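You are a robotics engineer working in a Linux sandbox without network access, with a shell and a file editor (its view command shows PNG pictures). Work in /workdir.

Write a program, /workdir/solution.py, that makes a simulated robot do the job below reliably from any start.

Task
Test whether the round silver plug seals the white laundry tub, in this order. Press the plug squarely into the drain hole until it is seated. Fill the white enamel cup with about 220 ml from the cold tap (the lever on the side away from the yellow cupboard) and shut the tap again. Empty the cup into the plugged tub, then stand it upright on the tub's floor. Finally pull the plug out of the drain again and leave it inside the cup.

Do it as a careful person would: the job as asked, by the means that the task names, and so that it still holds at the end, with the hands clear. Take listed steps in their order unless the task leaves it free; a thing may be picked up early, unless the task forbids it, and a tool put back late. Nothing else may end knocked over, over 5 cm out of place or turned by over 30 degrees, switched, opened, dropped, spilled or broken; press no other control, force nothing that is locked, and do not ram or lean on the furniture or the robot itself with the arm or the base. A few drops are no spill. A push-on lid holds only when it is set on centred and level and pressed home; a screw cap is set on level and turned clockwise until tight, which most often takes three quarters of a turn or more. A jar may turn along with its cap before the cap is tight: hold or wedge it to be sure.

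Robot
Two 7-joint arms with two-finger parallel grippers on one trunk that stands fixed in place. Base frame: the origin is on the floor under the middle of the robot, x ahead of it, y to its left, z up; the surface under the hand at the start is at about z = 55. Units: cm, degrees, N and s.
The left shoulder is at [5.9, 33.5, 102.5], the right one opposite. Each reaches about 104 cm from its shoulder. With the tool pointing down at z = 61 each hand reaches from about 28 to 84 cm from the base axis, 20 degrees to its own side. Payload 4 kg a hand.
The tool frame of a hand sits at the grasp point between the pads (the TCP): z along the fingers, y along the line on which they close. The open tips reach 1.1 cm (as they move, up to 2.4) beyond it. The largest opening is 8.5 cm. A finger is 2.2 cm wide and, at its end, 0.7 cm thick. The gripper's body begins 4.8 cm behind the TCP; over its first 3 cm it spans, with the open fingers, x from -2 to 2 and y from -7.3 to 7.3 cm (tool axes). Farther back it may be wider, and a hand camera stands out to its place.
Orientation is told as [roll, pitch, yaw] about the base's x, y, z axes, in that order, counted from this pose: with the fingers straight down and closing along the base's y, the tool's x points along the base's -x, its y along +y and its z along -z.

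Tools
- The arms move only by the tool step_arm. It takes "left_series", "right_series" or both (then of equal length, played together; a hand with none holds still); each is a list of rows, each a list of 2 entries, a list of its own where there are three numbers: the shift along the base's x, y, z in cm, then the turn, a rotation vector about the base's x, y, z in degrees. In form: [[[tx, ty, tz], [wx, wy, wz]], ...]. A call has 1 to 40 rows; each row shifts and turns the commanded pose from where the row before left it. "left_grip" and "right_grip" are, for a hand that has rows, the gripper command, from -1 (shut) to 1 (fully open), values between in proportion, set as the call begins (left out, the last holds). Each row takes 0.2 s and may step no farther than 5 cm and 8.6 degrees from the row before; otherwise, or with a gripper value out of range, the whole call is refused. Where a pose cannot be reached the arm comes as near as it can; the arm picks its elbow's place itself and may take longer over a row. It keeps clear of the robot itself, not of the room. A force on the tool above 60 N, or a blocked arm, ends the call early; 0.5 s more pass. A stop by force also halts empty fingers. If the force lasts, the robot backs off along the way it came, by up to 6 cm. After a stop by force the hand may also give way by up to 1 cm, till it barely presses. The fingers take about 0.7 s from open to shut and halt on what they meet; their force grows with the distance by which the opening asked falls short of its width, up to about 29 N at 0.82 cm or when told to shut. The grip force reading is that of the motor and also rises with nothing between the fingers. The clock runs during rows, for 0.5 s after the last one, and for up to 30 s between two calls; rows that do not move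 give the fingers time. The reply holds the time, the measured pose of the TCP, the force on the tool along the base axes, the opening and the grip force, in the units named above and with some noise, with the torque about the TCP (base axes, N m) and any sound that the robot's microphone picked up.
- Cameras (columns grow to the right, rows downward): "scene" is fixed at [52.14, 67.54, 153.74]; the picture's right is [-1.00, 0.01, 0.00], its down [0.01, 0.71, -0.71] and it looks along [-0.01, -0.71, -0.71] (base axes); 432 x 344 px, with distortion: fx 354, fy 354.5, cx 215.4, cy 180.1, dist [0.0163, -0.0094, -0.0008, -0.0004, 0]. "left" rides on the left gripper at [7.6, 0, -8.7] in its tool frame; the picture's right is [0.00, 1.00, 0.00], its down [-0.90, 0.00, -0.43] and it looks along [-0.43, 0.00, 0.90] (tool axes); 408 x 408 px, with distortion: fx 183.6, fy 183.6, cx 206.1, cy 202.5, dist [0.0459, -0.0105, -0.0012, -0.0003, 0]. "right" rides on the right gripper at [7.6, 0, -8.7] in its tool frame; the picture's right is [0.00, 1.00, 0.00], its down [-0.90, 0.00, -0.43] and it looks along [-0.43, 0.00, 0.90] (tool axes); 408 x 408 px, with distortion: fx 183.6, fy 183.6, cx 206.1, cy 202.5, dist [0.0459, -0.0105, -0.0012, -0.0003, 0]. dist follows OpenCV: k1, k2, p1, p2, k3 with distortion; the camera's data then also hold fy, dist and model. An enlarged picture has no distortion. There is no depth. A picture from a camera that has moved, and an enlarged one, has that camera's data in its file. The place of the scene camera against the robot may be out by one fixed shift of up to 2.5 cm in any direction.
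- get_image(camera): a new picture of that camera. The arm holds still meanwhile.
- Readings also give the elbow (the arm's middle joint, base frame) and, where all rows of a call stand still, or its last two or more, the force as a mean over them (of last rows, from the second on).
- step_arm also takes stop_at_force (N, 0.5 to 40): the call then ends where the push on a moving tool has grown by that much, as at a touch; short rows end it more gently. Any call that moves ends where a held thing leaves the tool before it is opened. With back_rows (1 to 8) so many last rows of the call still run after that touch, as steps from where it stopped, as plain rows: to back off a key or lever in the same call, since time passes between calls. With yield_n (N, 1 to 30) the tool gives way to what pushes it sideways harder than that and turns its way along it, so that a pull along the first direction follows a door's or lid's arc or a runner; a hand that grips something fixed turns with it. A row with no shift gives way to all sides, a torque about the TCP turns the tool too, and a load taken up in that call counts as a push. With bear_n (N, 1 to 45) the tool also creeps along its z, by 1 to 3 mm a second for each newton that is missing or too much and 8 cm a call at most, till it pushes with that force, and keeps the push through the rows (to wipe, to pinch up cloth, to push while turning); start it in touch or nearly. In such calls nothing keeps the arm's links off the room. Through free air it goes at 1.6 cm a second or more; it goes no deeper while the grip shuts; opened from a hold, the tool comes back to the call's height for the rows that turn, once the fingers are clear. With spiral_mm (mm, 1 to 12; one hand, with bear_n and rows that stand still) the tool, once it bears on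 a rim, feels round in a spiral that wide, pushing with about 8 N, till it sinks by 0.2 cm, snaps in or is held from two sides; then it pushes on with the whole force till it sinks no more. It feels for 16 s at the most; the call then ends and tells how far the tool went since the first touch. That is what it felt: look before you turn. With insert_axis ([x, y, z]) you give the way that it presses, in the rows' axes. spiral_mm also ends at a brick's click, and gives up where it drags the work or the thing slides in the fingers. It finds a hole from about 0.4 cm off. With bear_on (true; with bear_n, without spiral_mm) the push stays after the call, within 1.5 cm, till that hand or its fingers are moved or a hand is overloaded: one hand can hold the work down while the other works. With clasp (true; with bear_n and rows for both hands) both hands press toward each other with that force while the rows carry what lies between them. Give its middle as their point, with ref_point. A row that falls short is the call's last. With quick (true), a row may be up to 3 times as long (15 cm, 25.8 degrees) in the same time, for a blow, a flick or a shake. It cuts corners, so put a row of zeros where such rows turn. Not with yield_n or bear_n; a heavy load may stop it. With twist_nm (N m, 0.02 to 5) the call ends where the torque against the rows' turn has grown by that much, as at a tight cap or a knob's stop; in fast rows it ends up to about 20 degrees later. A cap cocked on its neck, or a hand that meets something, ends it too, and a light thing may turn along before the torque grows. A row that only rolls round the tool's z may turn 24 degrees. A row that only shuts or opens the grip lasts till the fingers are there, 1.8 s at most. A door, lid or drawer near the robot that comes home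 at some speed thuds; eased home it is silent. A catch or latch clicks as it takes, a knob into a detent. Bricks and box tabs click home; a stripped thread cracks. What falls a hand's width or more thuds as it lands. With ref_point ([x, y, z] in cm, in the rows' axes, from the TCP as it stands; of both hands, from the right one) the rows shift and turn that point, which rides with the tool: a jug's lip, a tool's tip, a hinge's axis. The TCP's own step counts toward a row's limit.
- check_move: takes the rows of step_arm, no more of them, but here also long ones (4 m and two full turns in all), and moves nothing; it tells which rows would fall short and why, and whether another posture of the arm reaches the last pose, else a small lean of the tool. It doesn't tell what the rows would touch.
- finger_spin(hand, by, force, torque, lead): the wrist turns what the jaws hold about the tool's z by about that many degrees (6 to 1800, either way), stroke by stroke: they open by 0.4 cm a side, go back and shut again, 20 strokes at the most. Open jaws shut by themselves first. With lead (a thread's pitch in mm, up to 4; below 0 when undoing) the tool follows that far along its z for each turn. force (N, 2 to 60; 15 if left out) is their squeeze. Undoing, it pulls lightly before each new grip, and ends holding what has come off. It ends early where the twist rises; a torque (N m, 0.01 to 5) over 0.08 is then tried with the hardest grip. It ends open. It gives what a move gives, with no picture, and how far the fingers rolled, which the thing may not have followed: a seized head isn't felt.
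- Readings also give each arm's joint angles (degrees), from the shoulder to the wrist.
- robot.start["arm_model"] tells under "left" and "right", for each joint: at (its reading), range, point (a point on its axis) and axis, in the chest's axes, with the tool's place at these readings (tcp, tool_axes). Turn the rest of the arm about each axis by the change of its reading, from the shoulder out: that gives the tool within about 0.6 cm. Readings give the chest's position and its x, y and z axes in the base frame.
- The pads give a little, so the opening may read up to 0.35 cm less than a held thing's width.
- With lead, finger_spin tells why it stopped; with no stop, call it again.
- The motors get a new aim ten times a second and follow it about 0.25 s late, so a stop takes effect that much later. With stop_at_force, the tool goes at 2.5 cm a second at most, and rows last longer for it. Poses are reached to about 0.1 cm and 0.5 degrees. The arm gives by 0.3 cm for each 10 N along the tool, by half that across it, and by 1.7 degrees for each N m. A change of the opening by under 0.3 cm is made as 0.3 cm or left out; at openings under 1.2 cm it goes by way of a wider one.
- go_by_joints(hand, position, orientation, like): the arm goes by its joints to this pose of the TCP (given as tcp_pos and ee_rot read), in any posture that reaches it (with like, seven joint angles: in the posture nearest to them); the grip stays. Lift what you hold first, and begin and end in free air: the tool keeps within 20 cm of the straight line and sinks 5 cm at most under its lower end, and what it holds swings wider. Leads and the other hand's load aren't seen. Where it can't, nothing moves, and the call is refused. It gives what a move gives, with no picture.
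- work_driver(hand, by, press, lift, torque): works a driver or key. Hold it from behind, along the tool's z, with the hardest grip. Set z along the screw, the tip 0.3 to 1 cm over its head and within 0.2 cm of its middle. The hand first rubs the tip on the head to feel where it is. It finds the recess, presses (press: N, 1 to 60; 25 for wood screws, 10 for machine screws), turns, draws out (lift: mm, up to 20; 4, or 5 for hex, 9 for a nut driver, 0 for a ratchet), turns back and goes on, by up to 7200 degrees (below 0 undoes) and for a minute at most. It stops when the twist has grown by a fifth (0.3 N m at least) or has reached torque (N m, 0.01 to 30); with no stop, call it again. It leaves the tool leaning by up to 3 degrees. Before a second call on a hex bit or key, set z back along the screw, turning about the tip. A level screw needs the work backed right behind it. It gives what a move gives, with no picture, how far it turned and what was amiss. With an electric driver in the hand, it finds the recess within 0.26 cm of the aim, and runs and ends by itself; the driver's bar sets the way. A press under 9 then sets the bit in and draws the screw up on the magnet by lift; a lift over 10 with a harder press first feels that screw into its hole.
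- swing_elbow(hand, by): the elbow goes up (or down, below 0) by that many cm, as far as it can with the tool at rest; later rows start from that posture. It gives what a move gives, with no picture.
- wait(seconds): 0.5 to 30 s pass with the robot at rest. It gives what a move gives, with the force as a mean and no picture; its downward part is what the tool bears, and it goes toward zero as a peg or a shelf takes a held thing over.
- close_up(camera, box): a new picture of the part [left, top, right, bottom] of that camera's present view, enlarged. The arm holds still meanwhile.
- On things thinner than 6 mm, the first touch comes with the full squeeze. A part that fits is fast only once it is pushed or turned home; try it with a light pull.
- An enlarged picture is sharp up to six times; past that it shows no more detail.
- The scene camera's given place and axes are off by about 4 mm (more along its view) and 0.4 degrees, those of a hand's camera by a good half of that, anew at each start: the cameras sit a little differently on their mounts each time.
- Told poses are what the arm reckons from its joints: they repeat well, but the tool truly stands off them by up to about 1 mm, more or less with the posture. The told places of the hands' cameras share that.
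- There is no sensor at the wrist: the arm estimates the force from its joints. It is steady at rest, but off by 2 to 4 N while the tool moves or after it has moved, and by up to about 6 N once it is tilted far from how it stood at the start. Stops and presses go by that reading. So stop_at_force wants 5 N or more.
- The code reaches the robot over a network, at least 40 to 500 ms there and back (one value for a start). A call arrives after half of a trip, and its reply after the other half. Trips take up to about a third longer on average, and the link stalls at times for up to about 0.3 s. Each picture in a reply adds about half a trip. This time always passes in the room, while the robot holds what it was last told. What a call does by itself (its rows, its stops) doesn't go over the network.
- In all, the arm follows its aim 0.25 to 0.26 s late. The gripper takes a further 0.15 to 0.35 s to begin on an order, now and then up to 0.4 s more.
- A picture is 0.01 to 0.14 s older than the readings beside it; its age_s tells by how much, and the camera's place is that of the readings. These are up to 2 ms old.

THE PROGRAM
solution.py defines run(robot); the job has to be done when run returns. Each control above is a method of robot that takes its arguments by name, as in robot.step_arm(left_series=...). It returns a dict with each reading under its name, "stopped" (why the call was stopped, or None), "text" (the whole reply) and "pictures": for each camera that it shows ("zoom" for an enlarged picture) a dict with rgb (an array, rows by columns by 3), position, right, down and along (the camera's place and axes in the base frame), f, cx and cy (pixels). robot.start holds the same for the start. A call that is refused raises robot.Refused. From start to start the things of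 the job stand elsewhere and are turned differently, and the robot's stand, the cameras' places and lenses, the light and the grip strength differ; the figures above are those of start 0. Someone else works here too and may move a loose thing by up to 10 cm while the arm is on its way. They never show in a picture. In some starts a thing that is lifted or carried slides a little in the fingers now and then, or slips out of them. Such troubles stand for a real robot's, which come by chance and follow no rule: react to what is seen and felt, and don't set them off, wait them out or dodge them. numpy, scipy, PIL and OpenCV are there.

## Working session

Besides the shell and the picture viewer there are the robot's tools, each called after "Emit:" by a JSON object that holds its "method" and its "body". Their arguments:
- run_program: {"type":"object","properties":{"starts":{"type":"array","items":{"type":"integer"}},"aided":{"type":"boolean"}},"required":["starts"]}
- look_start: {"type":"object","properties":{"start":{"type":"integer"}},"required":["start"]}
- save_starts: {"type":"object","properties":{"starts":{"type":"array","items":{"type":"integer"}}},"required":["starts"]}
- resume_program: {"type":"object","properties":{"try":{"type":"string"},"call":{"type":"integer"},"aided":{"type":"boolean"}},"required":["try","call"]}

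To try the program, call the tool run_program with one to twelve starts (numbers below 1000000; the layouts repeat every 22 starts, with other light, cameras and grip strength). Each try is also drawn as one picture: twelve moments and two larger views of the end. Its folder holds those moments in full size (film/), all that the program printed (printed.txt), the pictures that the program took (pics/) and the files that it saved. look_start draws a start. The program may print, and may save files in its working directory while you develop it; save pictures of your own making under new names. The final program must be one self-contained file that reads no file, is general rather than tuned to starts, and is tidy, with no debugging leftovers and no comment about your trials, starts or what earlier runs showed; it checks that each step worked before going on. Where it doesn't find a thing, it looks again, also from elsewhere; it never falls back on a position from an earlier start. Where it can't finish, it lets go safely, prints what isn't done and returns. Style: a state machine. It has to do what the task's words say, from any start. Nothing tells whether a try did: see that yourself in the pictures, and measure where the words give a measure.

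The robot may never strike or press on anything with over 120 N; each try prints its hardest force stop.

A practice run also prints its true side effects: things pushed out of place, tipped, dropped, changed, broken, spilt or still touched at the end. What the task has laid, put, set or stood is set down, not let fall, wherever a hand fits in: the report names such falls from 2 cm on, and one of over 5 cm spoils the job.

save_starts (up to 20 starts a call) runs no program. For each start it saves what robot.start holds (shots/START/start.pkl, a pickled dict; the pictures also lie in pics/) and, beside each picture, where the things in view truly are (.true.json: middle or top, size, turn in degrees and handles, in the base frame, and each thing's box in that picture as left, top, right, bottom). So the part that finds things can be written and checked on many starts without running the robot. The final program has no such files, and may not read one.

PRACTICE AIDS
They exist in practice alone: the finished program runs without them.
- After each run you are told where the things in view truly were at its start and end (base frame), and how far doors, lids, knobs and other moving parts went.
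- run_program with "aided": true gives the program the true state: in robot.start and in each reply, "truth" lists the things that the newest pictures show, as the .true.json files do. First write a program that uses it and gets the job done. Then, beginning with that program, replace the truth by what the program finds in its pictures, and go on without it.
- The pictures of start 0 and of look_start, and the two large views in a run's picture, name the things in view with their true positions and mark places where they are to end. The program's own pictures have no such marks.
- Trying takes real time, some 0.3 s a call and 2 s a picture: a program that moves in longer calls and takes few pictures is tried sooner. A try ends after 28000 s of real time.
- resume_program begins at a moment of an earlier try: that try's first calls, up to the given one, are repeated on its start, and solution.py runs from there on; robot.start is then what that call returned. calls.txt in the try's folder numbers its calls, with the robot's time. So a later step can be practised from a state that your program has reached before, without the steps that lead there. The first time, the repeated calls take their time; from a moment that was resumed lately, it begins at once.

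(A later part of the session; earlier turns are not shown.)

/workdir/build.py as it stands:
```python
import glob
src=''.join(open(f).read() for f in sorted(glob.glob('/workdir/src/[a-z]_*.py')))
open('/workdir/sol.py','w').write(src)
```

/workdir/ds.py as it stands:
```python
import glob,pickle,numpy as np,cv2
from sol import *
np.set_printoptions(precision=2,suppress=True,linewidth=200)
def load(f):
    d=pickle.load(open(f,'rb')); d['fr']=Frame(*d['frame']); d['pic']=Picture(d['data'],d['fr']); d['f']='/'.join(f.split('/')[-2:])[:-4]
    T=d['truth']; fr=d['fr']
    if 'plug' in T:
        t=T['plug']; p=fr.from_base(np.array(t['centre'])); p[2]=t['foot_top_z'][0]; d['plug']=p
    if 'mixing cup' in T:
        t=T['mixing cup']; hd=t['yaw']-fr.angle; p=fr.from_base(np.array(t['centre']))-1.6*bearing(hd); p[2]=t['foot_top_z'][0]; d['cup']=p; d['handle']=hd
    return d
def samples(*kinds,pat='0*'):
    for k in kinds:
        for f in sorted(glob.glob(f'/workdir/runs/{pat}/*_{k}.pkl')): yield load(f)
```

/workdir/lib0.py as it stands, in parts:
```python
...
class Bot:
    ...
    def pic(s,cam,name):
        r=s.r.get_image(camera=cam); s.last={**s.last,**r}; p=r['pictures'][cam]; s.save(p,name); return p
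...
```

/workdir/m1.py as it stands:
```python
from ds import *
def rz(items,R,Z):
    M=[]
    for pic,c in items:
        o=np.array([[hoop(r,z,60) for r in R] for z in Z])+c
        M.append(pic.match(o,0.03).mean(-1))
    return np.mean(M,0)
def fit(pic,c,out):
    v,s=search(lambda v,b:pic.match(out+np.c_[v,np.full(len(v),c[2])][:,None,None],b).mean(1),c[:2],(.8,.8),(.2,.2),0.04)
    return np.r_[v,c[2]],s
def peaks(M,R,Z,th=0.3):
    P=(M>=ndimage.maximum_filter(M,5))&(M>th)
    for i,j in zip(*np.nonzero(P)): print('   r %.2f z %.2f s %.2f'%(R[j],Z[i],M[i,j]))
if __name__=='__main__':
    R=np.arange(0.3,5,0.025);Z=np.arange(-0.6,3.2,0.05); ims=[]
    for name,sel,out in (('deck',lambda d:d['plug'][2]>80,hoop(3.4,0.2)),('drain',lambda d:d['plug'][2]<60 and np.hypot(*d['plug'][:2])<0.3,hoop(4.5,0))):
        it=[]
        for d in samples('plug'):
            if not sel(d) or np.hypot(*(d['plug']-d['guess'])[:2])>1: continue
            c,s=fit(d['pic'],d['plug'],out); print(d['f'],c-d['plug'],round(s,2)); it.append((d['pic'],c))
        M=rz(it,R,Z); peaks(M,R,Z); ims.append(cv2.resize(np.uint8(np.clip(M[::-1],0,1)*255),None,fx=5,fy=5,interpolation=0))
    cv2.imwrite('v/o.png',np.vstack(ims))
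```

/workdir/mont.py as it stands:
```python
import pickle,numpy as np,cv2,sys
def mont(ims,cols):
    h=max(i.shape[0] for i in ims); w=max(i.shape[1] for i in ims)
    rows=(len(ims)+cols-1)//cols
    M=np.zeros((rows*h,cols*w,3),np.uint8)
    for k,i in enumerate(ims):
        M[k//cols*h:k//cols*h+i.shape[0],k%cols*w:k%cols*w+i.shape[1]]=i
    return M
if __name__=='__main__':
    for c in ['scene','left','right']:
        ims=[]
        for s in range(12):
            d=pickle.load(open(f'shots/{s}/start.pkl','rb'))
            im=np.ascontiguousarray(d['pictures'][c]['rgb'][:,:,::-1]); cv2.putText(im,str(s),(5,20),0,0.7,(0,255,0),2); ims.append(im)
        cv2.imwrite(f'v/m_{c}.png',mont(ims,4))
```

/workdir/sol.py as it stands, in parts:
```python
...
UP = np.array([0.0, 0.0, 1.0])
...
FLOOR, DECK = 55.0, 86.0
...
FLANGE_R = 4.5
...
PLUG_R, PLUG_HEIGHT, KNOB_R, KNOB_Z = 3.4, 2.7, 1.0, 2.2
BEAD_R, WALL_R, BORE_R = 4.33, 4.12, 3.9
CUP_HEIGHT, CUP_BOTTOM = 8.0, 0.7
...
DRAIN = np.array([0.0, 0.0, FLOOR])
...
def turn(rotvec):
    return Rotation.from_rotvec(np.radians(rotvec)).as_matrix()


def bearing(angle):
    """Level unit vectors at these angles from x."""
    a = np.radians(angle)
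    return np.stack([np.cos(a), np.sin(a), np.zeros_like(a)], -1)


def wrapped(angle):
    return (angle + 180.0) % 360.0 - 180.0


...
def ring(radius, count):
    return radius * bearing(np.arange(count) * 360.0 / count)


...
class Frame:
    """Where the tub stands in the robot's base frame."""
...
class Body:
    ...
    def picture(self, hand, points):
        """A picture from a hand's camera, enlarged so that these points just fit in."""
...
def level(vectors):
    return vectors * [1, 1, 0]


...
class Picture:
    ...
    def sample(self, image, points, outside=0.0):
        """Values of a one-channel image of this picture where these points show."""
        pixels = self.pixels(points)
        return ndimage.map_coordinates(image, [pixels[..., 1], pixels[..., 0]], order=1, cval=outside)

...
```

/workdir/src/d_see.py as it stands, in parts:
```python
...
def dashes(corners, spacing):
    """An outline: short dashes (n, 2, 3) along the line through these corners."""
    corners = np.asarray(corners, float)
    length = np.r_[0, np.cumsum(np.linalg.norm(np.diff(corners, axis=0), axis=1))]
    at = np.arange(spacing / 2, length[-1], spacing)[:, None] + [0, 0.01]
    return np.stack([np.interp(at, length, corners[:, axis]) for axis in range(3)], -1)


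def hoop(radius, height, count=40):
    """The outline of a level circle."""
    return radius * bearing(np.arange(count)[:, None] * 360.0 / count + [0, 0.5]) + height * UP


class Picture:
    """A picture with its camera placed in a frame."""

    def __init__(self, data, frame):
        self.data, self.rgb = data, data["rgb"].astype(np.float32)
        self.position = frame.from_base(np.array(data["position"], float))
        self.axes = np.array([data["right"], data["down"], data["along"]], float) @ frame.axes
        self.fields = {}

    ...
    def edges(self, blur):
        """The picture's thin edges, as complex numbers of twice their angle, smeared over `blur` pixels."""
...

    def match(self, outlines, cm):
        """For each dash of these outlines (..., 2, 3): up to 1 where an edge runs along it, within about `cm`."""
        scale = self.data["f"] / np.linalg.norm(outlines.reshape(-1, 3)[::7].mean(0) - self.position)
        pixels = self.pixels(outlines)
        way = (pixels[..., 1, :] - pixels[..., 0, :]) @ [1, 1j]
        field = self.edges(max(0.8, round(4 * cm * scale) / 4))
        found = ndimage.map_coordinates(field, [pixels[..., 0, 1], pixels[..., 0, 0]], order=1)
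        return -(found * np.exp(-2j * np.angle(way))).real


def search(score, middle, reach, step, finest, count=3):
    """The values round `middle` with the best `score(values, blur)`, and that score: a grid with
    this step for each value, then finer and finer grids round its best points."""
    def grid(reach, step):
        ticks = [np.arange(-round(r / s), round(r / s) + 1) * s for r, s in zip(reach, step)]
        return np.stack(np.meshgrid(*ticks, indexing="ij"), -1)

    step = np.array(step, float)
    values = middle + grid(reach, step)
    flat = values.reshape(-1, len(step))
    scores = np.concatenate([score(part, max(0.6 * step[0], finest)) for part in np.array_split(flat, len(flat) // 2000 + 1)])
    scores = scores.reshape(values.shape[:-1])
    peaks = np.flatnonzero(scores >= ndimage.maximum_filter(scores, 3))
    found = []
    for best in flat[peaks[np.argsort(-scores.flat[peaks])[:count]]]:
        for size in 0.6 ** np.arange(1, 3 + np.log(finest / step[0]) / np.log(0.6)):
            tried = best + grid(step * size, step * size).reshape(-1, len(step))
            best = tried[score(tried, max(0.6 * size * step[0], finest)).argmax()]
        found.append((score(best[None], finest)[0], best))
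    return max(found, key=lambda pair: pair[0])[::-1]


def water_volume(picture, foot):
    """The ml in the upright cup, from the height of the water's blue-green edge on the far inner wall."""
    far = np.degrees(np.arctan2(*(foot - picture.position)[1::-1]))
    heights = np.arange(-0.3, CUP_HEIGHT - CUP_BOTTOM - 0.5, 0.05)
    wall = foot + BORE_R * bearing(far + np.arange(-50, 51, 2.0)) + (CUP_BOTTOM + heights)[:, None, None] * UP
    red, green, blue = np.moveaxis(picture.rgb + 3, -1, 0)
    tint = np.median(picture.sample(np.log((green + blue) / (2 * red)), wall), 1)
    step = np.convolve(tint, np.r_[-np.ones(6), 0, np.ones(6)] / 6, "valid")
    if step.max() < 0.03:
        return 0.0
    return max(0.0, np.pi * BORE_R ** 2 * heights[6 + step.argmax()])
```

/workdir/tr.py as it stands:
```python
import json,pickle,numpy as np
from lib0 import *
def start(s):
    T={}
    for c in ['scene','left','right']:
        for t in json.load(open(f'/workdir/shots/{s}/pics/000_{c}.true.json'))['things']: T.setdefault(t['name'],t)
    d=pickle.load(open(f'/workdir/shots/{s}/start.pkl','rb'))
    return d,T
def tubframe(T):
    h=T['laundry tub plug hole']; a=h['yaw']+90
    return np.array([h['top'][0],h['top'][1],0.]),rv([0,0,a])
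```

View /workdir/v/o.png

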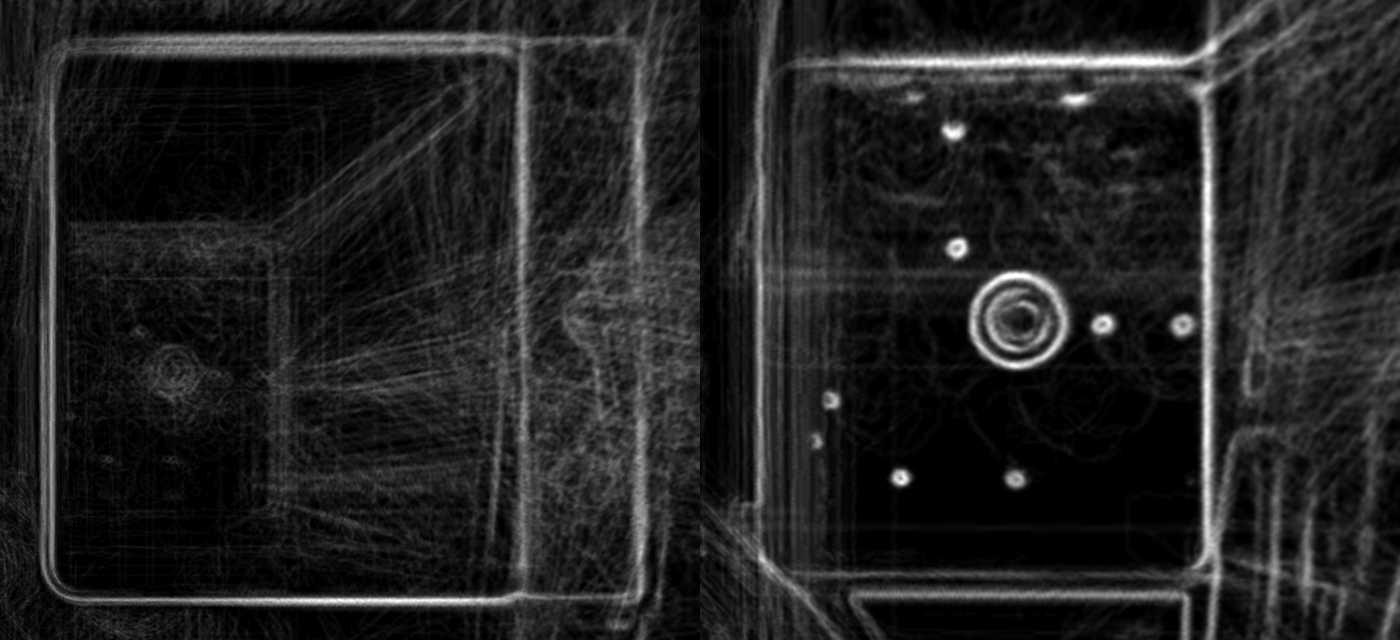

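```bash
cd /workdir; python3 - <<'E'
s=open('src/d_see.py').read()
old=s[s.index("    def match(self"):s.index("def search(")]
new='''    def match(self, outlines, cm, near):
        """For each dash of these outlines (..., 2, 3), which lie about the point `near`:
        up to 1 where an edge runs along it, within about `cm`."""
        field = self.edges(max(0.8, round(4 * cm * self.data["f"] / np.linalg.norm(near - self.position)) / 4))
        pixels = self.pixels(outlines)
        way = (pixels[..., 1, :] - pixels[..., 0, :]) @ [1, 1j]
        found = ndimage.map_coordinates(field, [pixels[..., 0, 1], pixels[..., 0, 0]], order=1)
        return -(found * way.conj() / (way + 1e-12)).real


'''
s=s.replace(old,new)
s=s.replace('''class Picture:''','''def box_outline(front, back, half, height, spacing):
    return dashes([(x, y, height) for x, y in ((back, -half), (back, half), (front, half), (front, -half), (back, -half))], spacing)


TUB_OUTLINE = np.vstack([box_outline(-27.7, 32.0, 28.0, DECK, 6), box_outline(-26.8, 20.2, 27.1, DECK, 6),
                         box_outline(-25.2, 18.7, 25.7, FLOOR, 12), hoop(FLANGE_R, FLOOR, 12)])


class Picture:''')
s=s.replace('''def water_volume(''','''def turned_about_z(outline, angles):
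    return np.einsum("nij,mkj->nmki", turn(angles[:, None] * UP), outline)


def tub_in(pictures, middle, reach, step):
    """The tub's place and angle in the pictures' frame, and how well it shows."""
    def score(values, cm):
        outlines = turned_about_z(TUB_OUTLINE, values[:, 2]) + level(values)[:, None, None]
        return sum(picture.match(outlines, cm, level(middle) + DECK * UP).mean(1) for picture in pictures)

    return search(score, middle, reach, (step, step, 2 * step), 0.25, count=12)


def water_volume(''')
open('src/d_see.py','w').write(s)
E
python3 build.py; cat > e1.py <<'E'
from ds import *
from tr import start
import time,sys
for s in range(int(sys.argv[1]),int(sys.argv[2])):
    d,T=start(s); h=T['laundry tub plug hole']; tr=np.array([h['top'][0],h['top'][1],h['yaw']+90])
    P={c:Picture(d['pictures'][c],Frame()) for c in('left','right','scene')}; t=time.time()
    v,sc=tub_in(list(P.values()),np.array([58,0,0.]),(33,60,180),3); t=time.time()-t
    v2,sc2=tub_in([P['left'],P['right']],v,(3,3,4),1)
    e=lambda v:np.r_[v[:2]-tr[:2],wrapped(v[2]-tr[2])]
    print(s,e(v),'%.2f'%sc,e(v2),'%.2f'%sc2,'%.1fs'%t,flush=True)
E
export OMP_NUM_THREADS=1; (python3 e1.py 0 20 > /tmp/a &  python3 e1.py 20 40 > /tmp/b; wait); cat /tmp/a /tmp/b
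```

```text
0 [ 0.23 -0.08  0.14] 1.03 [ 0.23  0.08 -0.02] 0.83 4.2s
1 [-1.09 -0.5  -0.1 ] 0.80 [ 0.27  0.42 -2.49] 0.47 4.0s
2 [-1.04 -0.08  0.11] 0.62 [-0.33 -0.08 -1.38] 0.43 4.2s
3 [ 0.16 -0.05 -0.05] 1.17 [ 0.16 -0.05 -0.05] 1.05 3.8s
4 [-0.99  0.45 -0.08] 0.69 [-0.31 -0.02 -0.08] 0.67 4.3s
5 [-0.05 -0.09  0.11] 0.86 [-0.05 -0.17 -0.04] 0.67 4.1s
6 [0.42 0.78 1.89] 0.60 [ 0.15  0.13 -0.29] 0.53 4.0s
7 [0.37 1.19 2.69] 0.63 [-0.03 -0.19  0.04] 0.56 4.0s
8 [ 0.22  0.63 -0.08] 0.87 [-0.16  0.27 -0.08] 0.56 4.5s
9 [-1.1  -0.06 -0.08] 0.89 [-0.56  0.49 -0.34] 0.65 5.0s
10 [-0.7   1.28 -0.35] 0.73 [ 0.24  0.42 -0.06] 0.52 5.2s
11 [0.95 0.98 0.03] 0.87 [ 0.14  0.16 -0.25] 0.64 4.9s
12 [-0.34  0.2  -0.2 ] 0.79 [-0.47  0.06 -0.35] 0.62 4.8s
13 [-0.22 -0.47  0.  ] 1.04 [-0.29  0.29  0.  ] 0.87 4.7s
14 [-0.6  -1.06  0.07] 0.85 [0.54 0.34 0.17] 0.47 4.3s
15 [-1.25  0.9   0.15] 0.84 [-0.11 -0.1   0.41] 0.72 4.4s
16 [-0.25 -0.36 -0.38] 1.04 [-0.17 -0.31  0.06] 0.59 4.4s
17 [-0.6   0.85  0.27] 0.84 [ 0.   -0.02  0.1 ] 0.60 4.6s
18 [0.05 0.   0.28] 1.22 [ 0.05 -0.13  0.12] 0.92 4.4s
19 [-0.32  0.14  0.26] 1.11 [-0.32  0.14  0.11] 0.95 4.3s
20 [ 0.31 -0.1   0.  ] 1.26 [ 0.31 -0.1   0.  ] 0.93 5.1s
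21 [-0.65  0.13  0.47] 0.78 [0.21 0.21 0.33] 0.60 5.0s
22 [ 0.18 -0.43 -0.5 ] 1.03 [ 0.24 -0.38 -0.5 ] 0.97 4.7s
23 [-0.9  -0.01 -0.32] 0.83 [ 0.22 -0.18 -0.32] 0.52 4.8s
24 [0.05 0.26 0.11] 1.25 [0.05 0.34 0.26] 1.08 3.8s
25 [-0.16 -0.15 -0.11] 0.97 [-0.16 -0.15 -0.11] 0.86 3.9s
26 [-0.19 -0.39 -0.15] 1.06 [-0.14 -0.12  0.14] 0.59 4.0s
27 [-0.05  0.65  0.78] 0.88 [-0.33 -0.23 -0.05] 0.61 3.8s
28 [-0.26  0.33  0.26] 0.67 [-0.21  0.05 -0.28] 0.54 4.0s
29 [ 0.84 -0.4   0.6 ] 0.75 [ 0.04 -0.16 -0.12] 0.49 4.0s
30 [-0.36  0.24 -0.43] 0.78 [-0.31  0.32 -0.33] 0.58 3.9s
31 [-0.33 -0.19 -1.31] 0.59 [ 0.   -0.11 -0.36] 0.55 4.5s
32 [-0.96  1.61  0.43] 0.75 [-0.78  0.32 -0.5 ] 0.50 4.1s
33 [0.09 0.2  0.03] 1.00 [-0.07  0.06 -0.07] 0.67 3.8s
34 [-0.11 -0.05 -0.09] 0.90 [-0.11 -0.05  0.02] 0.56 3.8s
35 [-0.15 -0.24 -0.17] 1.28 [-0.15 -0.19 -0.17] 0.99 4.5s
36 [-0.6   0.2  -0.77] 0.74 [-0.24 -0.16 -0.2 ] 0.61 4.6s
37 [-0.06 -0.29 -0.23] 0.94 [ 0.11 -0.07  0.05] 0.65 4.3s
38 [-0.95  0.59 -0.35] 0.63 [-0.35 -0.06 -0.45] 0.49 4.8s
39 [ 0.38  0.62 -0.32] 0.77 [-0.07  0.09 -0.16] 0.59 4.3s
```

```bash
cd /workdir; cat > m3.py <<'E'
from ds import *
from tr import start
import re,time
for d in samples('floor'):
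    s=int(re.search(r'start(\d+)',d['f']).group(1)); st,T=start(s)
    dk=load(glob.glob('runs/'+d['f'].split('/')[0]+'/*_deck.pkl')[0])
    P=[Picture(st['pictures'][c],d['fr']) for c in('left','right')]
    t=time.time()
    print(d['f'],[ (lambda r:(r[0],round(r[1],2)))(tub_in(q,np.array([.4,-.7,1.3]),(2,2,4),0.5)) for q in ([d['pic']],[d['pic'],dk['pic']],P,P+[d['pic']],P+[d['pic'],dk['pic']])],'%.1f'%(time.time()-t))
E
python3 m3.py| sed 's/np.float64//g;s/array//g'
cat > m4.py <<'E'
from ds import *
from m1 import peaks
def blue(pic):
    r,g,b=np.moveaxis(pic.rgb+8,-1,0); return np.log(b/r)
R=np.arange(3.5,5,0.025);Z=np.arange(7,9,0.05); M=[];B=[];H=[];HT=[]
rr,zz=np.meshgrid(np.arange(3,9.5,0.05),np.arange(0,9,0.05))
r2,yy=np.meshgrid(np.arange(3,9.5,0.05),np.arange(-2,2,0.05))
for d in samples('cup','water'):
    if np.hypot(*(d['cup']-d['guess'])[:2])>2 or d['truth']['mixing cup']['n']<d['n']: continue
    if d['kind']=='water' and d['n']%7: continue
    p=d['pic']; bl=cv2.GaussianBlur(blue(p),(0,0),1.5)
    v,s=search(lambda v,b:p.sample(bl,ring(4.33,60)+np.c_[v,np.full(len(v),63.)][:,None]).mean(1),d['cup'][:2],(1,1),(.2,.2),0.02)
    c=np.r_[v,55]; print(d['f'],c-d['cup'],round(s,2),round(float(np.median(bl)),2))
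    M.append(p.match(np.array([[hoop(r,z,60) for r in R] for z in Z])+c,0.03,c).mean(-1))
    B.append(p.sample(bl,np.array([[ring(r,60)+z*UP for r in R] for z in Z])+c).mean(-1))
    p.edges(1); e=cv2.GaussianBlur(np.abs(p.fields[0]),(0,0),1); h=bearing(d['handle']); sd=np.cross(UP,h)
    side=(p.position-c)@sd
    H.append(p.sample(e,c+rr[...,None]*h+zz[...,None]*UP+0.75*np.sign(side)*sd)*(abs(side)>6))
    HT.append(p.sample(e,c+r2[...,None]*h+6.6*UP+yy[...,None]*sd)*(abs(side)<6))
peaks(np.mean(M,0),R,Z); B=np.mean(B,0); peaks(B,R,Z,B.max()-0.02)
H=np.mean(H,0)[::-1];HT=np.mean(HT,0)
cv2.imwrite('v/o.png',cv2.resize(np.uint8(np.vstack([H/H.max(),HT/HT.max()])*255),None,fx=4,fy=4))
E
python3 m4.py
```

```text
017_start1/006_floor [(([ 0.74, -0.38,  0.54]), (0.25)), (([ 0.78, -0.32,  0.66]), (0.38)), (([ 0.51,  0.11, -2.68]), (0.42)), (([ 1.2 , -0.5 ,  0.17]), (0.67)), (([ 1.08, -0.36,  0.41]), (0.77))] 0.4
019_start10/008_floor [(([ 0.28, -0.13,  0.68]), (0.27)), (([ 0.36, -0.16, -0.28]), (0.46)), (([0.51, 0.16, 0.03]), (0.52)), (([ 0.46,  0.12, -0.06]), (0.77)), (([ 0.4 ,  0.14, -0.16]), (0.94))] 0.4
019_start16/006_floor [(([ 0.02,  0.16, -0.11]), (0.28)), (([ 0.09,  0.18, -0.32]), (0.42)), (([-0.3 , -0.04,  0.12]), (0.59)), (([-0.26,  0.03,  0.06]), (0.83)), (([-0.17,  0.06,  0.16]), (0.94))] 0.4
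019_start21/007_floor [(([-0.1 ,  0.04,  0.55]), (0.24)), (([-0.1 , -0.01, -0.35]), (0.34)), (([ 0.17, -0.2 ,  0.3 ]), (0.6)), (([ 0.2 , -0.09,  0.39]), (0.82)), (([ 0.01,  0.1 , -0.61]), (0.92))] 0.4
019_start6/006_floor [(([ 0.28, -0.2 , -0.11]), (0.27)), (([ 0.22, -0.24, -0.34]), (0.4)), (([ 0.2 , -0.02, -0.32]), (0.53)), (([ 0.24, -0.08, -0.17]), (0.79)), (([ 0.17, -0.06, -0.43]), (0.92))] 0.4
017_start1/050_cup [-0.11  0.14  0.  ] 0.11 -0.1
017_start1/061_cup [-0.02  0.18  0.  ] 0.11 -0.09
017_start1/070_cup [-0.18  0.63  0.  ] 0.04 -0.08
017_start1/110_cup [0.39 0.02 0.  ] 0.08 -0.1
017_start1/127_cup [ 0.56 -0.2   0.  ] 0.09 -0.1
017_start1/137_cup [0.17 0.1  0.  ] 0.06 -0.1
017_start1/142_cup [0.19 0.21 0.  ] 0.15 -0.1
018_start3/058_cup [ 0.03 -0.06  0.  ] 0.1 -0.07
018_start3/062_cup [ 0.07 -0.04  0.  ] 0.11 -0.07
018_start3/065_cup [ 0.02 -0.05  0.  ] 0.12 -0.07
019_start10/047_cup [ 0.03 -0.12  0.  ] 0.17 -0.11
019_start10/065_cup [0.07 0.02 0.  ] 0.12 -0.07
019_start10/076_cup [0.03 0.07 0.  ] 0.12 -0.05
019_start10/090_cup [-0.03 -0.06  0.  ] 0.11 -0.05
019_start10/129_cup [-0.21 -0.02  0.  ] 0.14 -0.08
019_start10/146_cup [-0.14  0.17  0.  ] 0.14 -0.09
019_start16/066_cup [ 0.1 -0.1  0. ] 0.13 -0.08
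019_start16/077_cup [ 0.14 -0.02  0.  ] 0.14 -0.06
019_start16/085_cup [-0.01  0.1   0.  ] 0.01 -0.1
019_start16/121_cup [0.11 0.21 0.  ] 0.12 -0.06
019_start16/138_cup [-0.29  0.14  0.  ] 0.15 -0.03
019_start16/148_cup [-0.01  0.06  0.  ] 0.05 -0.06
019_start16/153_cup [0.09 0.04 0.  ] 0.1 -0.06
019_start6/052_cup [ 0.18 -0.02  0.  ] 0.03 -0.15
019_start6/063_cup [ 0.02 -0.18  0.  ] 0.04 -0.12
019_start6/071_cup [0.16 0.29 0.  ] 0.05 -0.07
019_start6/105_cup [ 0.   -0.05  0.  ] 0.03 -0.12
019_start6/122_cup [ 0.12 -0.08  0.  ] 0.03 -0.11
019_start6/132_cup [ 0.13 -0.12  0.  ] -0.02 -0.11
019_start6/137_cup [ 0.08 -0.14  0.  ] 0.04 -0.11
017_start1/084_water [-0.18  0.61  0.  ] 0.05 -0.08
018_start3/063_water [ 0.06 -0.05  0.  ] 0.15 -0.07
019_start10/098_water [-0.04 -0.06  0.  ] 0.13 -0.05
019_start10/112_water [-0.04 -0.06  0.  ] 0.12 -0.05
019_start16/091_water [-0.03  0.09  0.  ] 0.02 -0.1
019_start16/098_water [-0.01  0.09  0.  ] 0.03 -0.1
019_start6/077_water [0.15 0.25 0.  ] 0.06 -0.07
019_start6/084_water [0.14 0.26 0.  ] 0.06 -0.06
   r 4.15 z 7.30 s 0.35
   r 4.27 z 7.60 s 0.45
   r 3.92 z 7.65 s 0.46
   r 4.15 z 7.85 s 0.54
   r 4.42 z 7.95 s 0.50
   r 4.30 z 7.95 s 0.09
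```

View /workdir/v/o.png

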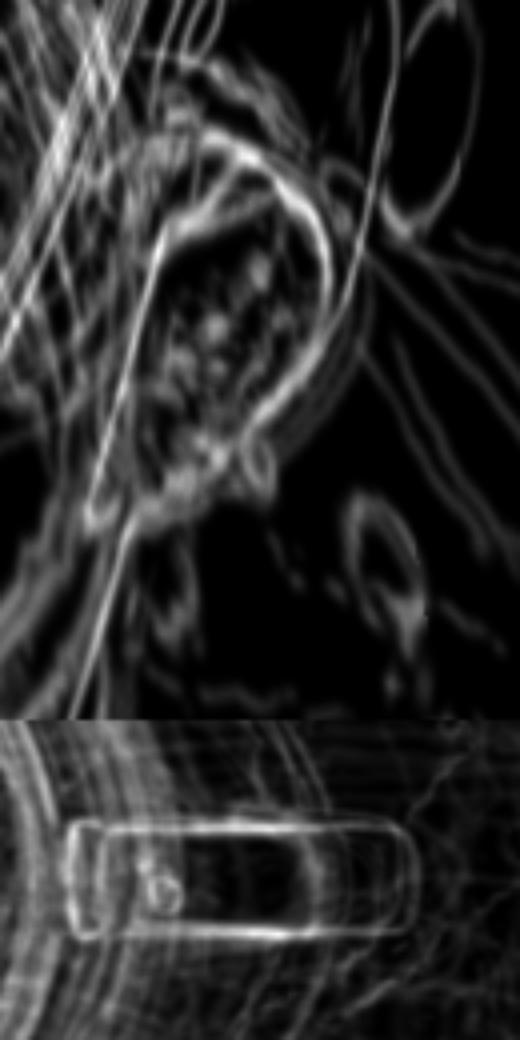

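```bash
cd /workdir; python3 - <<'E'
s=open('src/d_see.py').read()
s=s.replace('''hoop(FLANGE_R, FLOOR, 12)])
''','''hoop(FLANGE_R, FLOOR, 12)])
FLANGE_OUTLINE = hoop(FLANGE_R, 0.0)
PLUG_OUTLINE = np.vstack([hoop(PLUG_R, 0.3, 36), hoop(2.72, 0.62, 30), hoop(0.95, 2.3, 20)])
BEAD_OUTLINE = np.vstack([hoop(BEAD_R - 0.18, CUP_HEIGHT - 0.15, 30), hoop(BEAD_R + 0.09, CUP_HEIGHT - 0.05, 30)])
CUP_OUTLINE = np.vstack([BEAD_OUTLINE, hoop(3.7, CUP_BOTTOM, 24), hoop(4.0, 0.2, 24)])
HANDLE_OUTLINE = np.vstack([dashes([(x, y, z) for x, z in ((4.7, 7.2), (5.5, 7.25), (6.4, 6.8), (7.05, 6.0), (7.1, 5.1), (6.7, 4.3))],
                                   0.25) for y in (-0.65, 0.65)])
''')
s=s.replace('''        return -(found * way.conj() / (way + 1e-12)).real
''','''        return -(found * way.conj() / (way + 1e-12)).real

    def navy(self, points, cm, near):
        """Up to 1 for each of these points that lies within about `cm` of a line of the bead's blue."""
        scale = self.data["f"] / np.linalg.norm(near - self.position)
        key = "navy", max(0.8, round(4 * cm * scale) / 4)
        if key not in self.fields:
            green, blue = (cv2.GaussianBlur(self.rgb[..., k], (0, 0), 0.7) + 15 for k in (1, 2))
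            tint = np.log(blue / green)
            bead = np.clip((tint - np.median(tint) - 0.02) / 0.08, 0, 1)
            self.fields[key] = cv2.GaussianBlur(bead, (0, 0), key[1]) * np.hypot(1, 2.5 * key[1] / (0.3 * scale))
        return np.minimum(self.sample(self.fields[key], points), 1.5)
''')
s=s.replace('''def water_volume(''','''def likeness(picture, outline, feet, axes, cm, near):
    """How well a thing shows at each of these places; the blue of its bead counts for the cup."""
    outlines = np.einsum("nij,mkj->nmki", axes, outline) + feet[:, None, None]
    edges = picture.match(outlines, cm, near).mean(1)
    if outline is not BEAD_OUTLINE and outline is not CUP_OUTLINE:
        return edges
    return (edges + picture.navy(outlines[:, :60, 0].reshape(-1, 2, 30, 3).mean(1), cm, near).mean(1)) / 2


def standing(picture, outline, guess, reach):
    """The foot of a round, upright thing within `reach` (x, y) of the guess, and how well it shows."""
    def score(values, cm):
        return likeness(picture, outline, np.insert(values, 2, guess[2], 1), np.eye(3)[None], cm, guess)

    step = 0.2 if max(reach) < 4 else 0.4
    best, quality = search(score, guess[:2], reach, (step, step), 0.04, count=5)
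    return np.append(best, guess[2]), quality


def handle_in(picture, foot):
    """Which way the handle of the upright cup points, and by how much that beats any other way."""
    angles = np.arange(0.0, 360.0, 2.0)
    scores = picture.match(turned_about_z(HANDLE_OUTLINE, angles) + foot, 0.07, foot).mean(1)
    best = angles[scores.argmax()]
    return best, scores.max() - scores[np.abs(wrapped(angles - best)) > 25].max()


def water_volume(''')
open('src/d_see.py','w').write(s)
E
python3 build.py; cat > e2.py <<'E'
from ds import *
import time,sys
pat=sys.argv[1] if len(sys.argv)>1 else '0*'
for d in samples('floor',pat=pat):
    p=d['pic']; t=time.time(); c,q=standing(p,BEAD_OUTLINE,np.array([-3,0,FLOOR]),(19,22)); t=time.time()-t
    h,m=handle_in(p,c); f,fq=standing(p,FLANGE_OUTLINE,DRAIN,(3,3)); pl,pq=standing(p,PLUG_OUTLINE,np.array([-3,0,FLOOR]),(19,22))
    print(d['f'],'cup',c-d['cup'],'%.2f %.1fs'%(q,t),'handle %.0f %.2f'%(wrapped(h-d['handle']),m),'drain',f-DRAIN,'%.2f'%fq,'plug',pl,'%.2f'%pq)
for d in samples('deck',pat=pat):
    p=d['pic']; c,q=standing(p,PLUG_OUTLINE,np.array([26,14,DECK]),(7,14)); c2,q2=standing(p,PLUG_OUTLINE,np.array([26,0 if d['plug'][1]>10 else 22,DECK]),(7,5))
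    print(d['f'],'plug',c-d['plug'],'%.2f false %.2f'%(q,q2))
for d in samples('plug',pat=pat):
    p=d['pic']; c,q=standing(p,PLUG_OUTLINE,d['guess'],(2.5,2.5)); f,fq=standing(p,FLANGE_OUTLINE,DRAIN,(1.5,1.5)); _,cq=standing(p,BEAD_OUTLINE,d['guess'],(2.5,2.5))
    print(d['f'],'plug',c-d['plug'],'%.2f'%q,'rel',c-f-(d['plug']-DRAIN) if c[2]<60 else '','%.2f'%fq,'falsecup %.2f'%cq)
for d in samples('cup',pat=pat):
    p=d['pic']; c,q=standing(p,BEAD_OUTLINE,d['guess'],(2.5,2.5)); h,m=handle_in(p,c); pl,pq=standing(p,PLUG_OUTLINE,c+0.35*UP,(.8,.8))
    print(d['f'],'cup',c-d['cup'],'%.2f'%q,'handle %.0f %.2f'%(wrapped(h-d['handle']),m),'plug in cup %.2f'%pq,'*' if np.hypot(*(d['plug']-d['cup'])[:2])<1 and d['plug'][2]<57 else '')
E
python3 e2.py
```

```text
017_start1/006_floor cup [ 0.55 -0.36  0.  ] 0.45 0.2s handle 2 0.15 drain [ 0.46 -0.13  0.  ] 0.84 plug [ 0.81  0.02 55.  ] 0.45
019_start10/008_floor cup [14.15 10.4   0.  ] 0.39 0.2s handle 21 0.18 drain [0.18 0.01 0.  ] 0.55 plug [-0.17 -0.67 55.  ] 0.51
019_start16/006_floor cup [-0.2   0.39  0.  ] 0.31 0.2s handle 1 0.31 drain [-0.17  0.25  0.  ] 0.87 plug [ 0.33  0.53 55.  ] 0.48
019_start21/007_floor cup [-0.22  0.1   0.  ] 0.57 0.2s handle 60 0.03 drain [-0.16  0.22  0.  ] 0.78 plug [ 0.14  0.61 55.  ] 0.38
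019_start6/006_floor cup [ 0.06 -0.29  0.  ] 0.47 0.2s handle 0 0.38 drain [ 0.08 -0.24  0.  ] 0.86 plug [ 0.53  0.04 55.  ] 0.47
017_start1/008_deck plug [ 0.47 -0.12  0.  ] 0.45 false 0.15
019_start10/010_deck plug [-0.11 -0.05  0.  ] 0.62 false 0.16
019_start16/008_deck plug [0.05 0.17 0.  ] 0.48 false 0.13
019_start21/009_deck plug [-0.07  0.11  0.  ] 0.58 false 0.13
019_start6/008_deck plug [ 0.16 -0.32  0.  ] 0.48 false 0.11
017_start1/015_plug plug [0.14 0.24 0.  ] 0.64 rel  0.00 falsecup 0.07
017_start1/030_plug plug [0.17 0.27 0.  ] 0.71 rel [ 0.03 -0.08  0.  ] 0.77 falsecup 0.07
017_start1/040_plug plug [ 0.28 -0.18  0.  ] 0.40 rel [ 0.21 -0.01  0.  ] 0.55 falsecup 0.10
017_start1/046_plug plug [ 0.28 -0.21  0.  ] 0.39 rel [0.2 0.  0. ] 0.57 falsecup 0.08
017_start1/131_plug plug [0.17 0.22 0.  ] 0.44 rel [ 0.06 -0.11  0.  ] 0.49 falsecup 0.07
019_start10/013_plug plug [-0.17 -0.05  0.  ] 0.64 rel  0.00 falsecup 0.06
019_start10/028_plug plug [-0.15 -0.01  0.  ] 0.75 rel [-0.1   0.04  0.  ] 0.78 falsecup 0.09
019_start10/038_plug plug [-0.19 -0.15  0.  ] 0.76 rel [-0.06 -0.01  0.  ] 0.86 falsecup 0.08
019_start10/044_plug plug [-0.21 -0.19  0.  ] 0.78 rel [-0.06 -0.02  0.  ] 0.87 falsecup 0.07
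019_start16/015_plug plug [-0.04 -0.13  0.  ] 0.48 rel  0.06 falsecup 0.06
019_start16/022_plug plug [-2.53 -6.43  0.  ] 0.15 rel  0.06 falsecup 0.06
019_start16/029_plug plug [0.07 0.18 0.  ] 0.41 rel  0.00 falsecup 0.05
019_start16/044_plug plug [0.11 0.19 0.  ] 0.52 rel [ 0.05 -0.01  0.  ] 0.69 falsecup 0.04
019_start16/056_plug plug [-0.15  0.18  0.  ] 0.72 rel [0.   0.05 0.  ] 0.79 falsecup 0.07
019_start16/062_plug plug [-0.11  0.17  0.  ] 0.73 rel [-0.03 -0.1   0.  ] 0.81 falsecup 0.07
019_start16/142_plug plug [0.11 0.11 0.  ] 0.67 rel [ 0.08 -0.02  0.  ] 0.79 falsecup 0.07
019_start21/016_plug plug [0.01 0.12 0.  ] 0.51 rel  0.00 falsecup 0.05
019_start21/031_plug plug [0.11 0.12 0.  ] 0.55 rel [ 0.1  -0.02  0.  ] 0.68 falsecup 0.09
019_start6/018_plug plug [-0.15  0.02  0.  ] 0.43 rel  0.00 falsecup 0.06
019_start6/033_plug plug [-0.16  0.01  0.  ] 0.56 rel [ 0.04 -0.12  0.  ] 0.73 falsecup 0.03
019_start6/043_plug plug [ 0.13 -0.15  0.  ] 0.72 rel [-0.05 -0.01  0.  ] 0.85 falsecup 0.12
019_start6/049_plug plug [ 0.12 -0.13  0.  ] 0.73 rel [-0.04 -0.01  0.  ] 0.85 falsecup 0.11
019_start6/126_plug plug [-0.06 -0.23  0.  ] 0.58 rel [-0.02 -0.05  0.  ] 0.81 falsecup 0.10
017_start1/050_cup cup [-0.02  0.06  0.  ] 0.50 handle 46 0.01 plug in cup 0.15 
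017_start1/061_cup cup [0.13 0.2  0.  ] 0.49 handle 40 0.05 plug in cup 0.13 
017_start1/070_cup cup [-0.18  0.62  0.  ] 0.87 handle 0 0.13 plug in cup 0.10 
017_start1/110_cup cup [0.46 0.36 0.  ] 0.53 handle 2 0.18 plug in cup 0.13 
017_start1/127_cup cup [ 0.7  -0.29  0.  ] 0.53 handle 15 0.11 plug in cup 0.12 
017_start1/137_cup cup [0.15 0.05 0.  ] 0.40 handle -7 0.12 plug in cup 0.11 
017_start1/142_cup cup [0.17 0.36 0.  ] 0.55 handle 112 0.00 plug in cup 0.28 *
018_start3/058_cup cup [ 0.02 -0.08  0.  ] 0.67 handle -1 0.07 plug in cup 0.15 
018_start3/062_cup cup [ 0.15 -0.04  0.  ] 0.83 handle -1 0.32 plug in cup 0.11 
018_start3/065_cup cup [ 0.1  -0.05  0.  ] 0.82 handle -1 0.35 plug in cup 0.08 
019_start10/047_cup cup [ 0.03 -0.11  0.  ] 0.85 handle 11 0.04 plug in cup 0.08 
019_start10/055_cup cup [-1.25 -9.07  0.  ] 0.07 handle 39 0.01 plug in cup 0.02 
019_start10/065_cup cup [0.08 0.04 0.  ] 0.78 handle 87 0.05 plug in cup 0.07 
019_start10/076_cup cup [0.08 0.1  0.  ] 0.82 handle 11 0.02 plug in cup 0.07 
019_start10/090_cup cup [-0.03 -0.09  0.  ] 0.89 handle -1 0.04 plug in cup 0.11 
019_start10/129_cup cup [-0.18 -0.03  0.  ] 0.83 handle 63 0.06 plug in cup 0.13 
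019_start10/146_cup cup [-0.13  0.13  0.  ] 0.83 handle 1 0.22 plug in cup 0.11 
019_start16/066_cup cup [ 0.1  -0.11  0.  ] 0.84 handle 35 0.03 plug in cup 0.14 
019_start16/077_cup cup [ 0.14 -0.05  0.  ] 0.82 handle 126 0.04 plug in cup 0.15 
019_start16/085_cup cup [0.04 0.09 0.  ] 0.80 handle 0 0.46 plug in cup 0.10 
019_start16/121_cup cup [0.17 0.22 0.  ] 0.81 handle 0 0.12 plug in cup 0.13 
019_start16/138_cup cup [-0.31  0.17  0.  ] 0.83 handle 1 0.06 plug in cup 0.17 
019_start16/148_cup cup [-0.01  0.11  0.  ] 0.57 handle -5 0.19 plug in cup 0.10 
019_start16/153_cup cup [0.07 0.08 0.  ] 0.81 handle 1 0.28 plug in cup 0.55 *
019_start6/052_cup cup [ 0.16 -0.02  0.  ] 0.80 handle 0 0.13 plug in cup 0.19 
019_start6/063_cup cup [ 0.03 -0.14  0.  ] 0.77 handle 139 0.02 plug in cup 0.16 
019_start6/071_cup cup [0.17 0.29 0.  ] 0.82 handle 1 0.36 plug in cup 0.10 
019_start6/105_cup cup [ 0.11 -0.06  0.  ] 0.73 handle 1 0.07 plug in cup 0.12 
019_start6/122_cup cup [ 0.16 -0.04  0.  ] 0.76 handle -171 0.02 plug in cup 0.16 
019_start6/132_cup cup [ 0.14 -0.11  0.  ] 0.59 handle 163 0.01 plug in cup 0.16 
019_start6/137_cup cup [ 0.06 -0.14  0.  ] 0.88 handle -159 0.05 plug in cup 0.52 *
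```

```bash
cd /workdir; cat >> ds.py <<'E'
from mont import mont
def draw(p,outs,k=1.0,name=''):
    im=cv2.resize(np.ascontiguousarray(p.data['rgb'][:,:,::-1]),None,fx=k,fy=k,interpolation=cv2.INTER_CUBIC)
    for o,col in outs:
        pts=o[:,0] if o.ndim==3 else o
        for x,y in (p.pixels(pts)+0.5)*k-0.5: cv2.circle(im,(int(round(x)),int(round(y))),1,col,-1)
    cv2.putText(im,name,(3,14),0,0.45,(0,255,0),1); return im
E
python3 - <<'E'
from ds import *
ims=[]
for f in '019_start10/047_cup 019_start10/065_cup 019_start10/090_cup 019_start6/063_cup 019_start6/137_cup 019_start16/138_cup 017_start1/110_cup 019_start10/129_cup'.split():
    d=load(f'runs/{f}.pkl'); p=d['pic']; c,q=standing(p,BEAD_OUTLINE,d['guess'],(2.5,2.5))
    ims.append(draw(p,[(turned_about_z(HANDLE_OUTLINE,np.array([d['handle']]))[0]+c,(0,0,255)),(CUP_OUTLINE+c,(0,255,0))],1,f))
cv2.imwrite('v/o.png',mont(ims,4))
E
```

```text
(no output)
```

View /workdir/v/o.png

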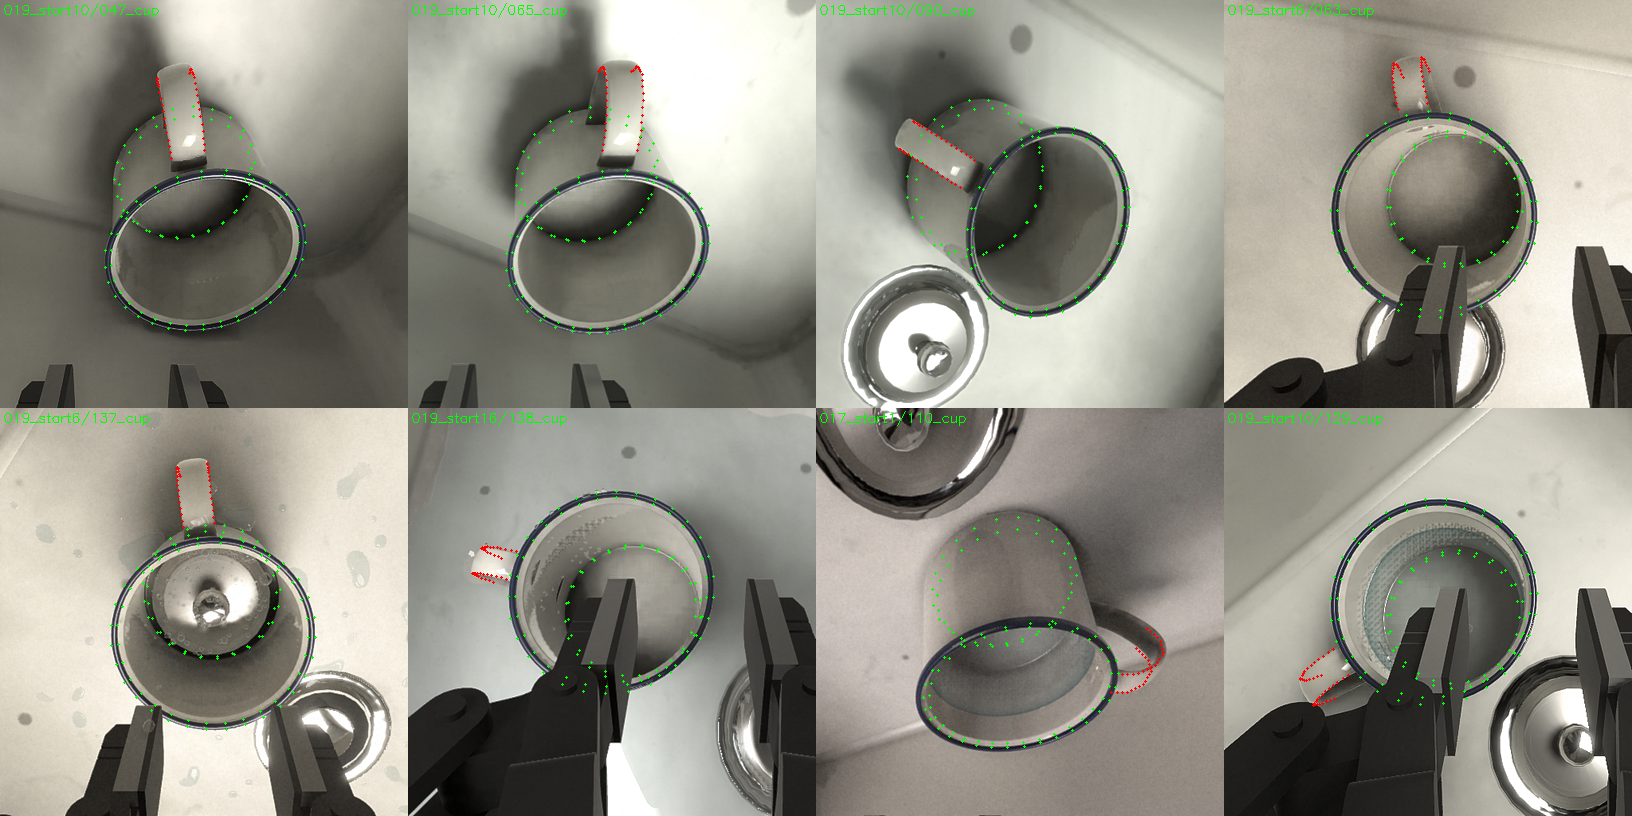

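```bash
cd /workdir; python3 - <<'E'
s=open('src/d_see.py').read()
old=s[s.index("HANDLE_OUTLINE = np"):s.index("class Picture")]
s=s.replace(old,'''HANDLE_LINE = dashes([(4.7, 0, 7.2), (5.5, 0, 7.25), (6.4, 0, 6.8), (7.05, 0, 6.0), (7.1, 0, 5.1)], 0.15)[:, 0]


''')
old=s[s.index("def handle_in"):s.index("def water_volume")]
s=s.replace(old,'''def handle_in(picture, foot):
    """Which way the handle of the upright cup points, and by how much that beats any other way.
    The handle is a strip that differs from what lies beside it on both sides."""
    angles = np.arange(0.0, 360.0, 1.5)
    across = np.outer([-1.15, -0.85, -0.45, -0.15, 0.15, 0.45, 0.85, 1.15], [0, 1, 0])
    points = turned_about_z(HANDLE_LINE[:, None] + across, angles) + foot
    light = picture.sample(cv2.GaussianBlur(np.sqrt(picture.rgb.mean(2) + 5), (0, 0), 1.2), points)
    steps = np.abs(np.diff(light, axis=-1))
    sides = np.tanh((steps[..., [1, 5]] - steps[..., [0, 6]] - steps[..., [2, 4]]) / 0.25 + 0.2)
    rays = points[..., [0, 7], :] - picture.position
    at_rim = picture.position + rays * (foot[2] + CUP_HEIGHT - picture.position[2]) / rays[..., 2:]
    shown = np.linalg.norm(level(at_rim - foot), axis=-1) > BEAD_R + 0.3
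    sides = (np.maximum(sides, 0) * shown).sum(1) / (shown.sum(1) + 4)
    scores = sides.min(1) + 0.3 * sides.max(1)
    best = angles[scores.argmax()]
    return best, scores.max() - scores[np.abs(wrapped(angles - best)) > 25].max()


''')
open('src/d_see.py','w').write(s)
E
python3 build.py; python3 - <<'E'
from ds import *
for d in samples('floor','cup'):
    p=d['pic']; c,q=standing(p,BEAD_OUTLINE,d['cup'],(1,1)); h,m=handle_in(p,c)
    print(d['f'],'%.2f'%q,'handle %.0f %.2f'%(wrapped(h-d['handle']),m), 'BAD' if abs(wrapped(h-d['handle']))>15 else '')
E
```

```text
017_start1/006_floor 0.45 handle 0 0.45 
019_start10/008_floor 0.39 handle 1 0.70 
019_start16/006_floor 0.32 handle -1 0.65 
019_start21/007_floor 0.57 handle 60 0.12 BAD
019_start6/006_floor 0.47 handle -1 0.60 
017_start1/050_cup 0.50 handle 26 0.42 BAD
017_start1/061_cup 0.53 handle 17 0.16 BAD
017_start1/070_cup 0.87 handle -1 0.56 
017_start1/110_cup 0.53 handle -1 0.18 
017_start1/127_cup 0.53 handle 0 0.26 
017_start1/137_cup 0.40 handle 32 0.00 BAD
017_start1/142_cup 0.56 handle 58 0.01 BAD
018_start3/058_cup 0.67 handle -80 0.04 BAD
018_start3/062_cup 0.83 handle -120 0.07 BAD
018_start3/065_cup 0.82 handle 15 0.01 
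019_start10/047_cup 0.85 handle -0 0.61 
019_start10/055_cup 0.19 handle -136 0.32 BAD
019_start10/065_cup 0.78 handle 0 0.44 
019_start10/076_cup 0.82 handle 0 0.37 
019_start10/090_cup 0.89 handle -2 0.57 
019_start10/129_cup 0.83 handle 2 0.17 
019_start10/146_cup 0.83 handle -0 0.19 
019_start16/066_cup 0.84 handle -170 0.10 BAD
019_start16/077_cup 0.82 handle 116 0.16 BAD
019_start16/085_cup 0.80 handle -1 0.65 
019_start16/121_cup 0.81 handle 131 0.15 BAD
019_start16/138_cup 0.83 handle -0 0.09 
019_start16/148_cup 0.57 handle 12 0.51 
019_start16/153_cup 0.82 handle 1 0.33 
019_start6/052_cup 0.80 handle 0 0.27 
019_start6/063_cup 0.77 handle 138 0.08 BAD
019_start6/071_cup 0.82 handle 0 0.11 
019_start6/105_cup 0.73 handle 176 0.01 BAD
019_start6/122_cup 0.76 handle -0 0.52 
019_start6/132_cup 0.59 handle -0 0.47 
019_start6/137_cup 0.88 handle -0 0.49 
```

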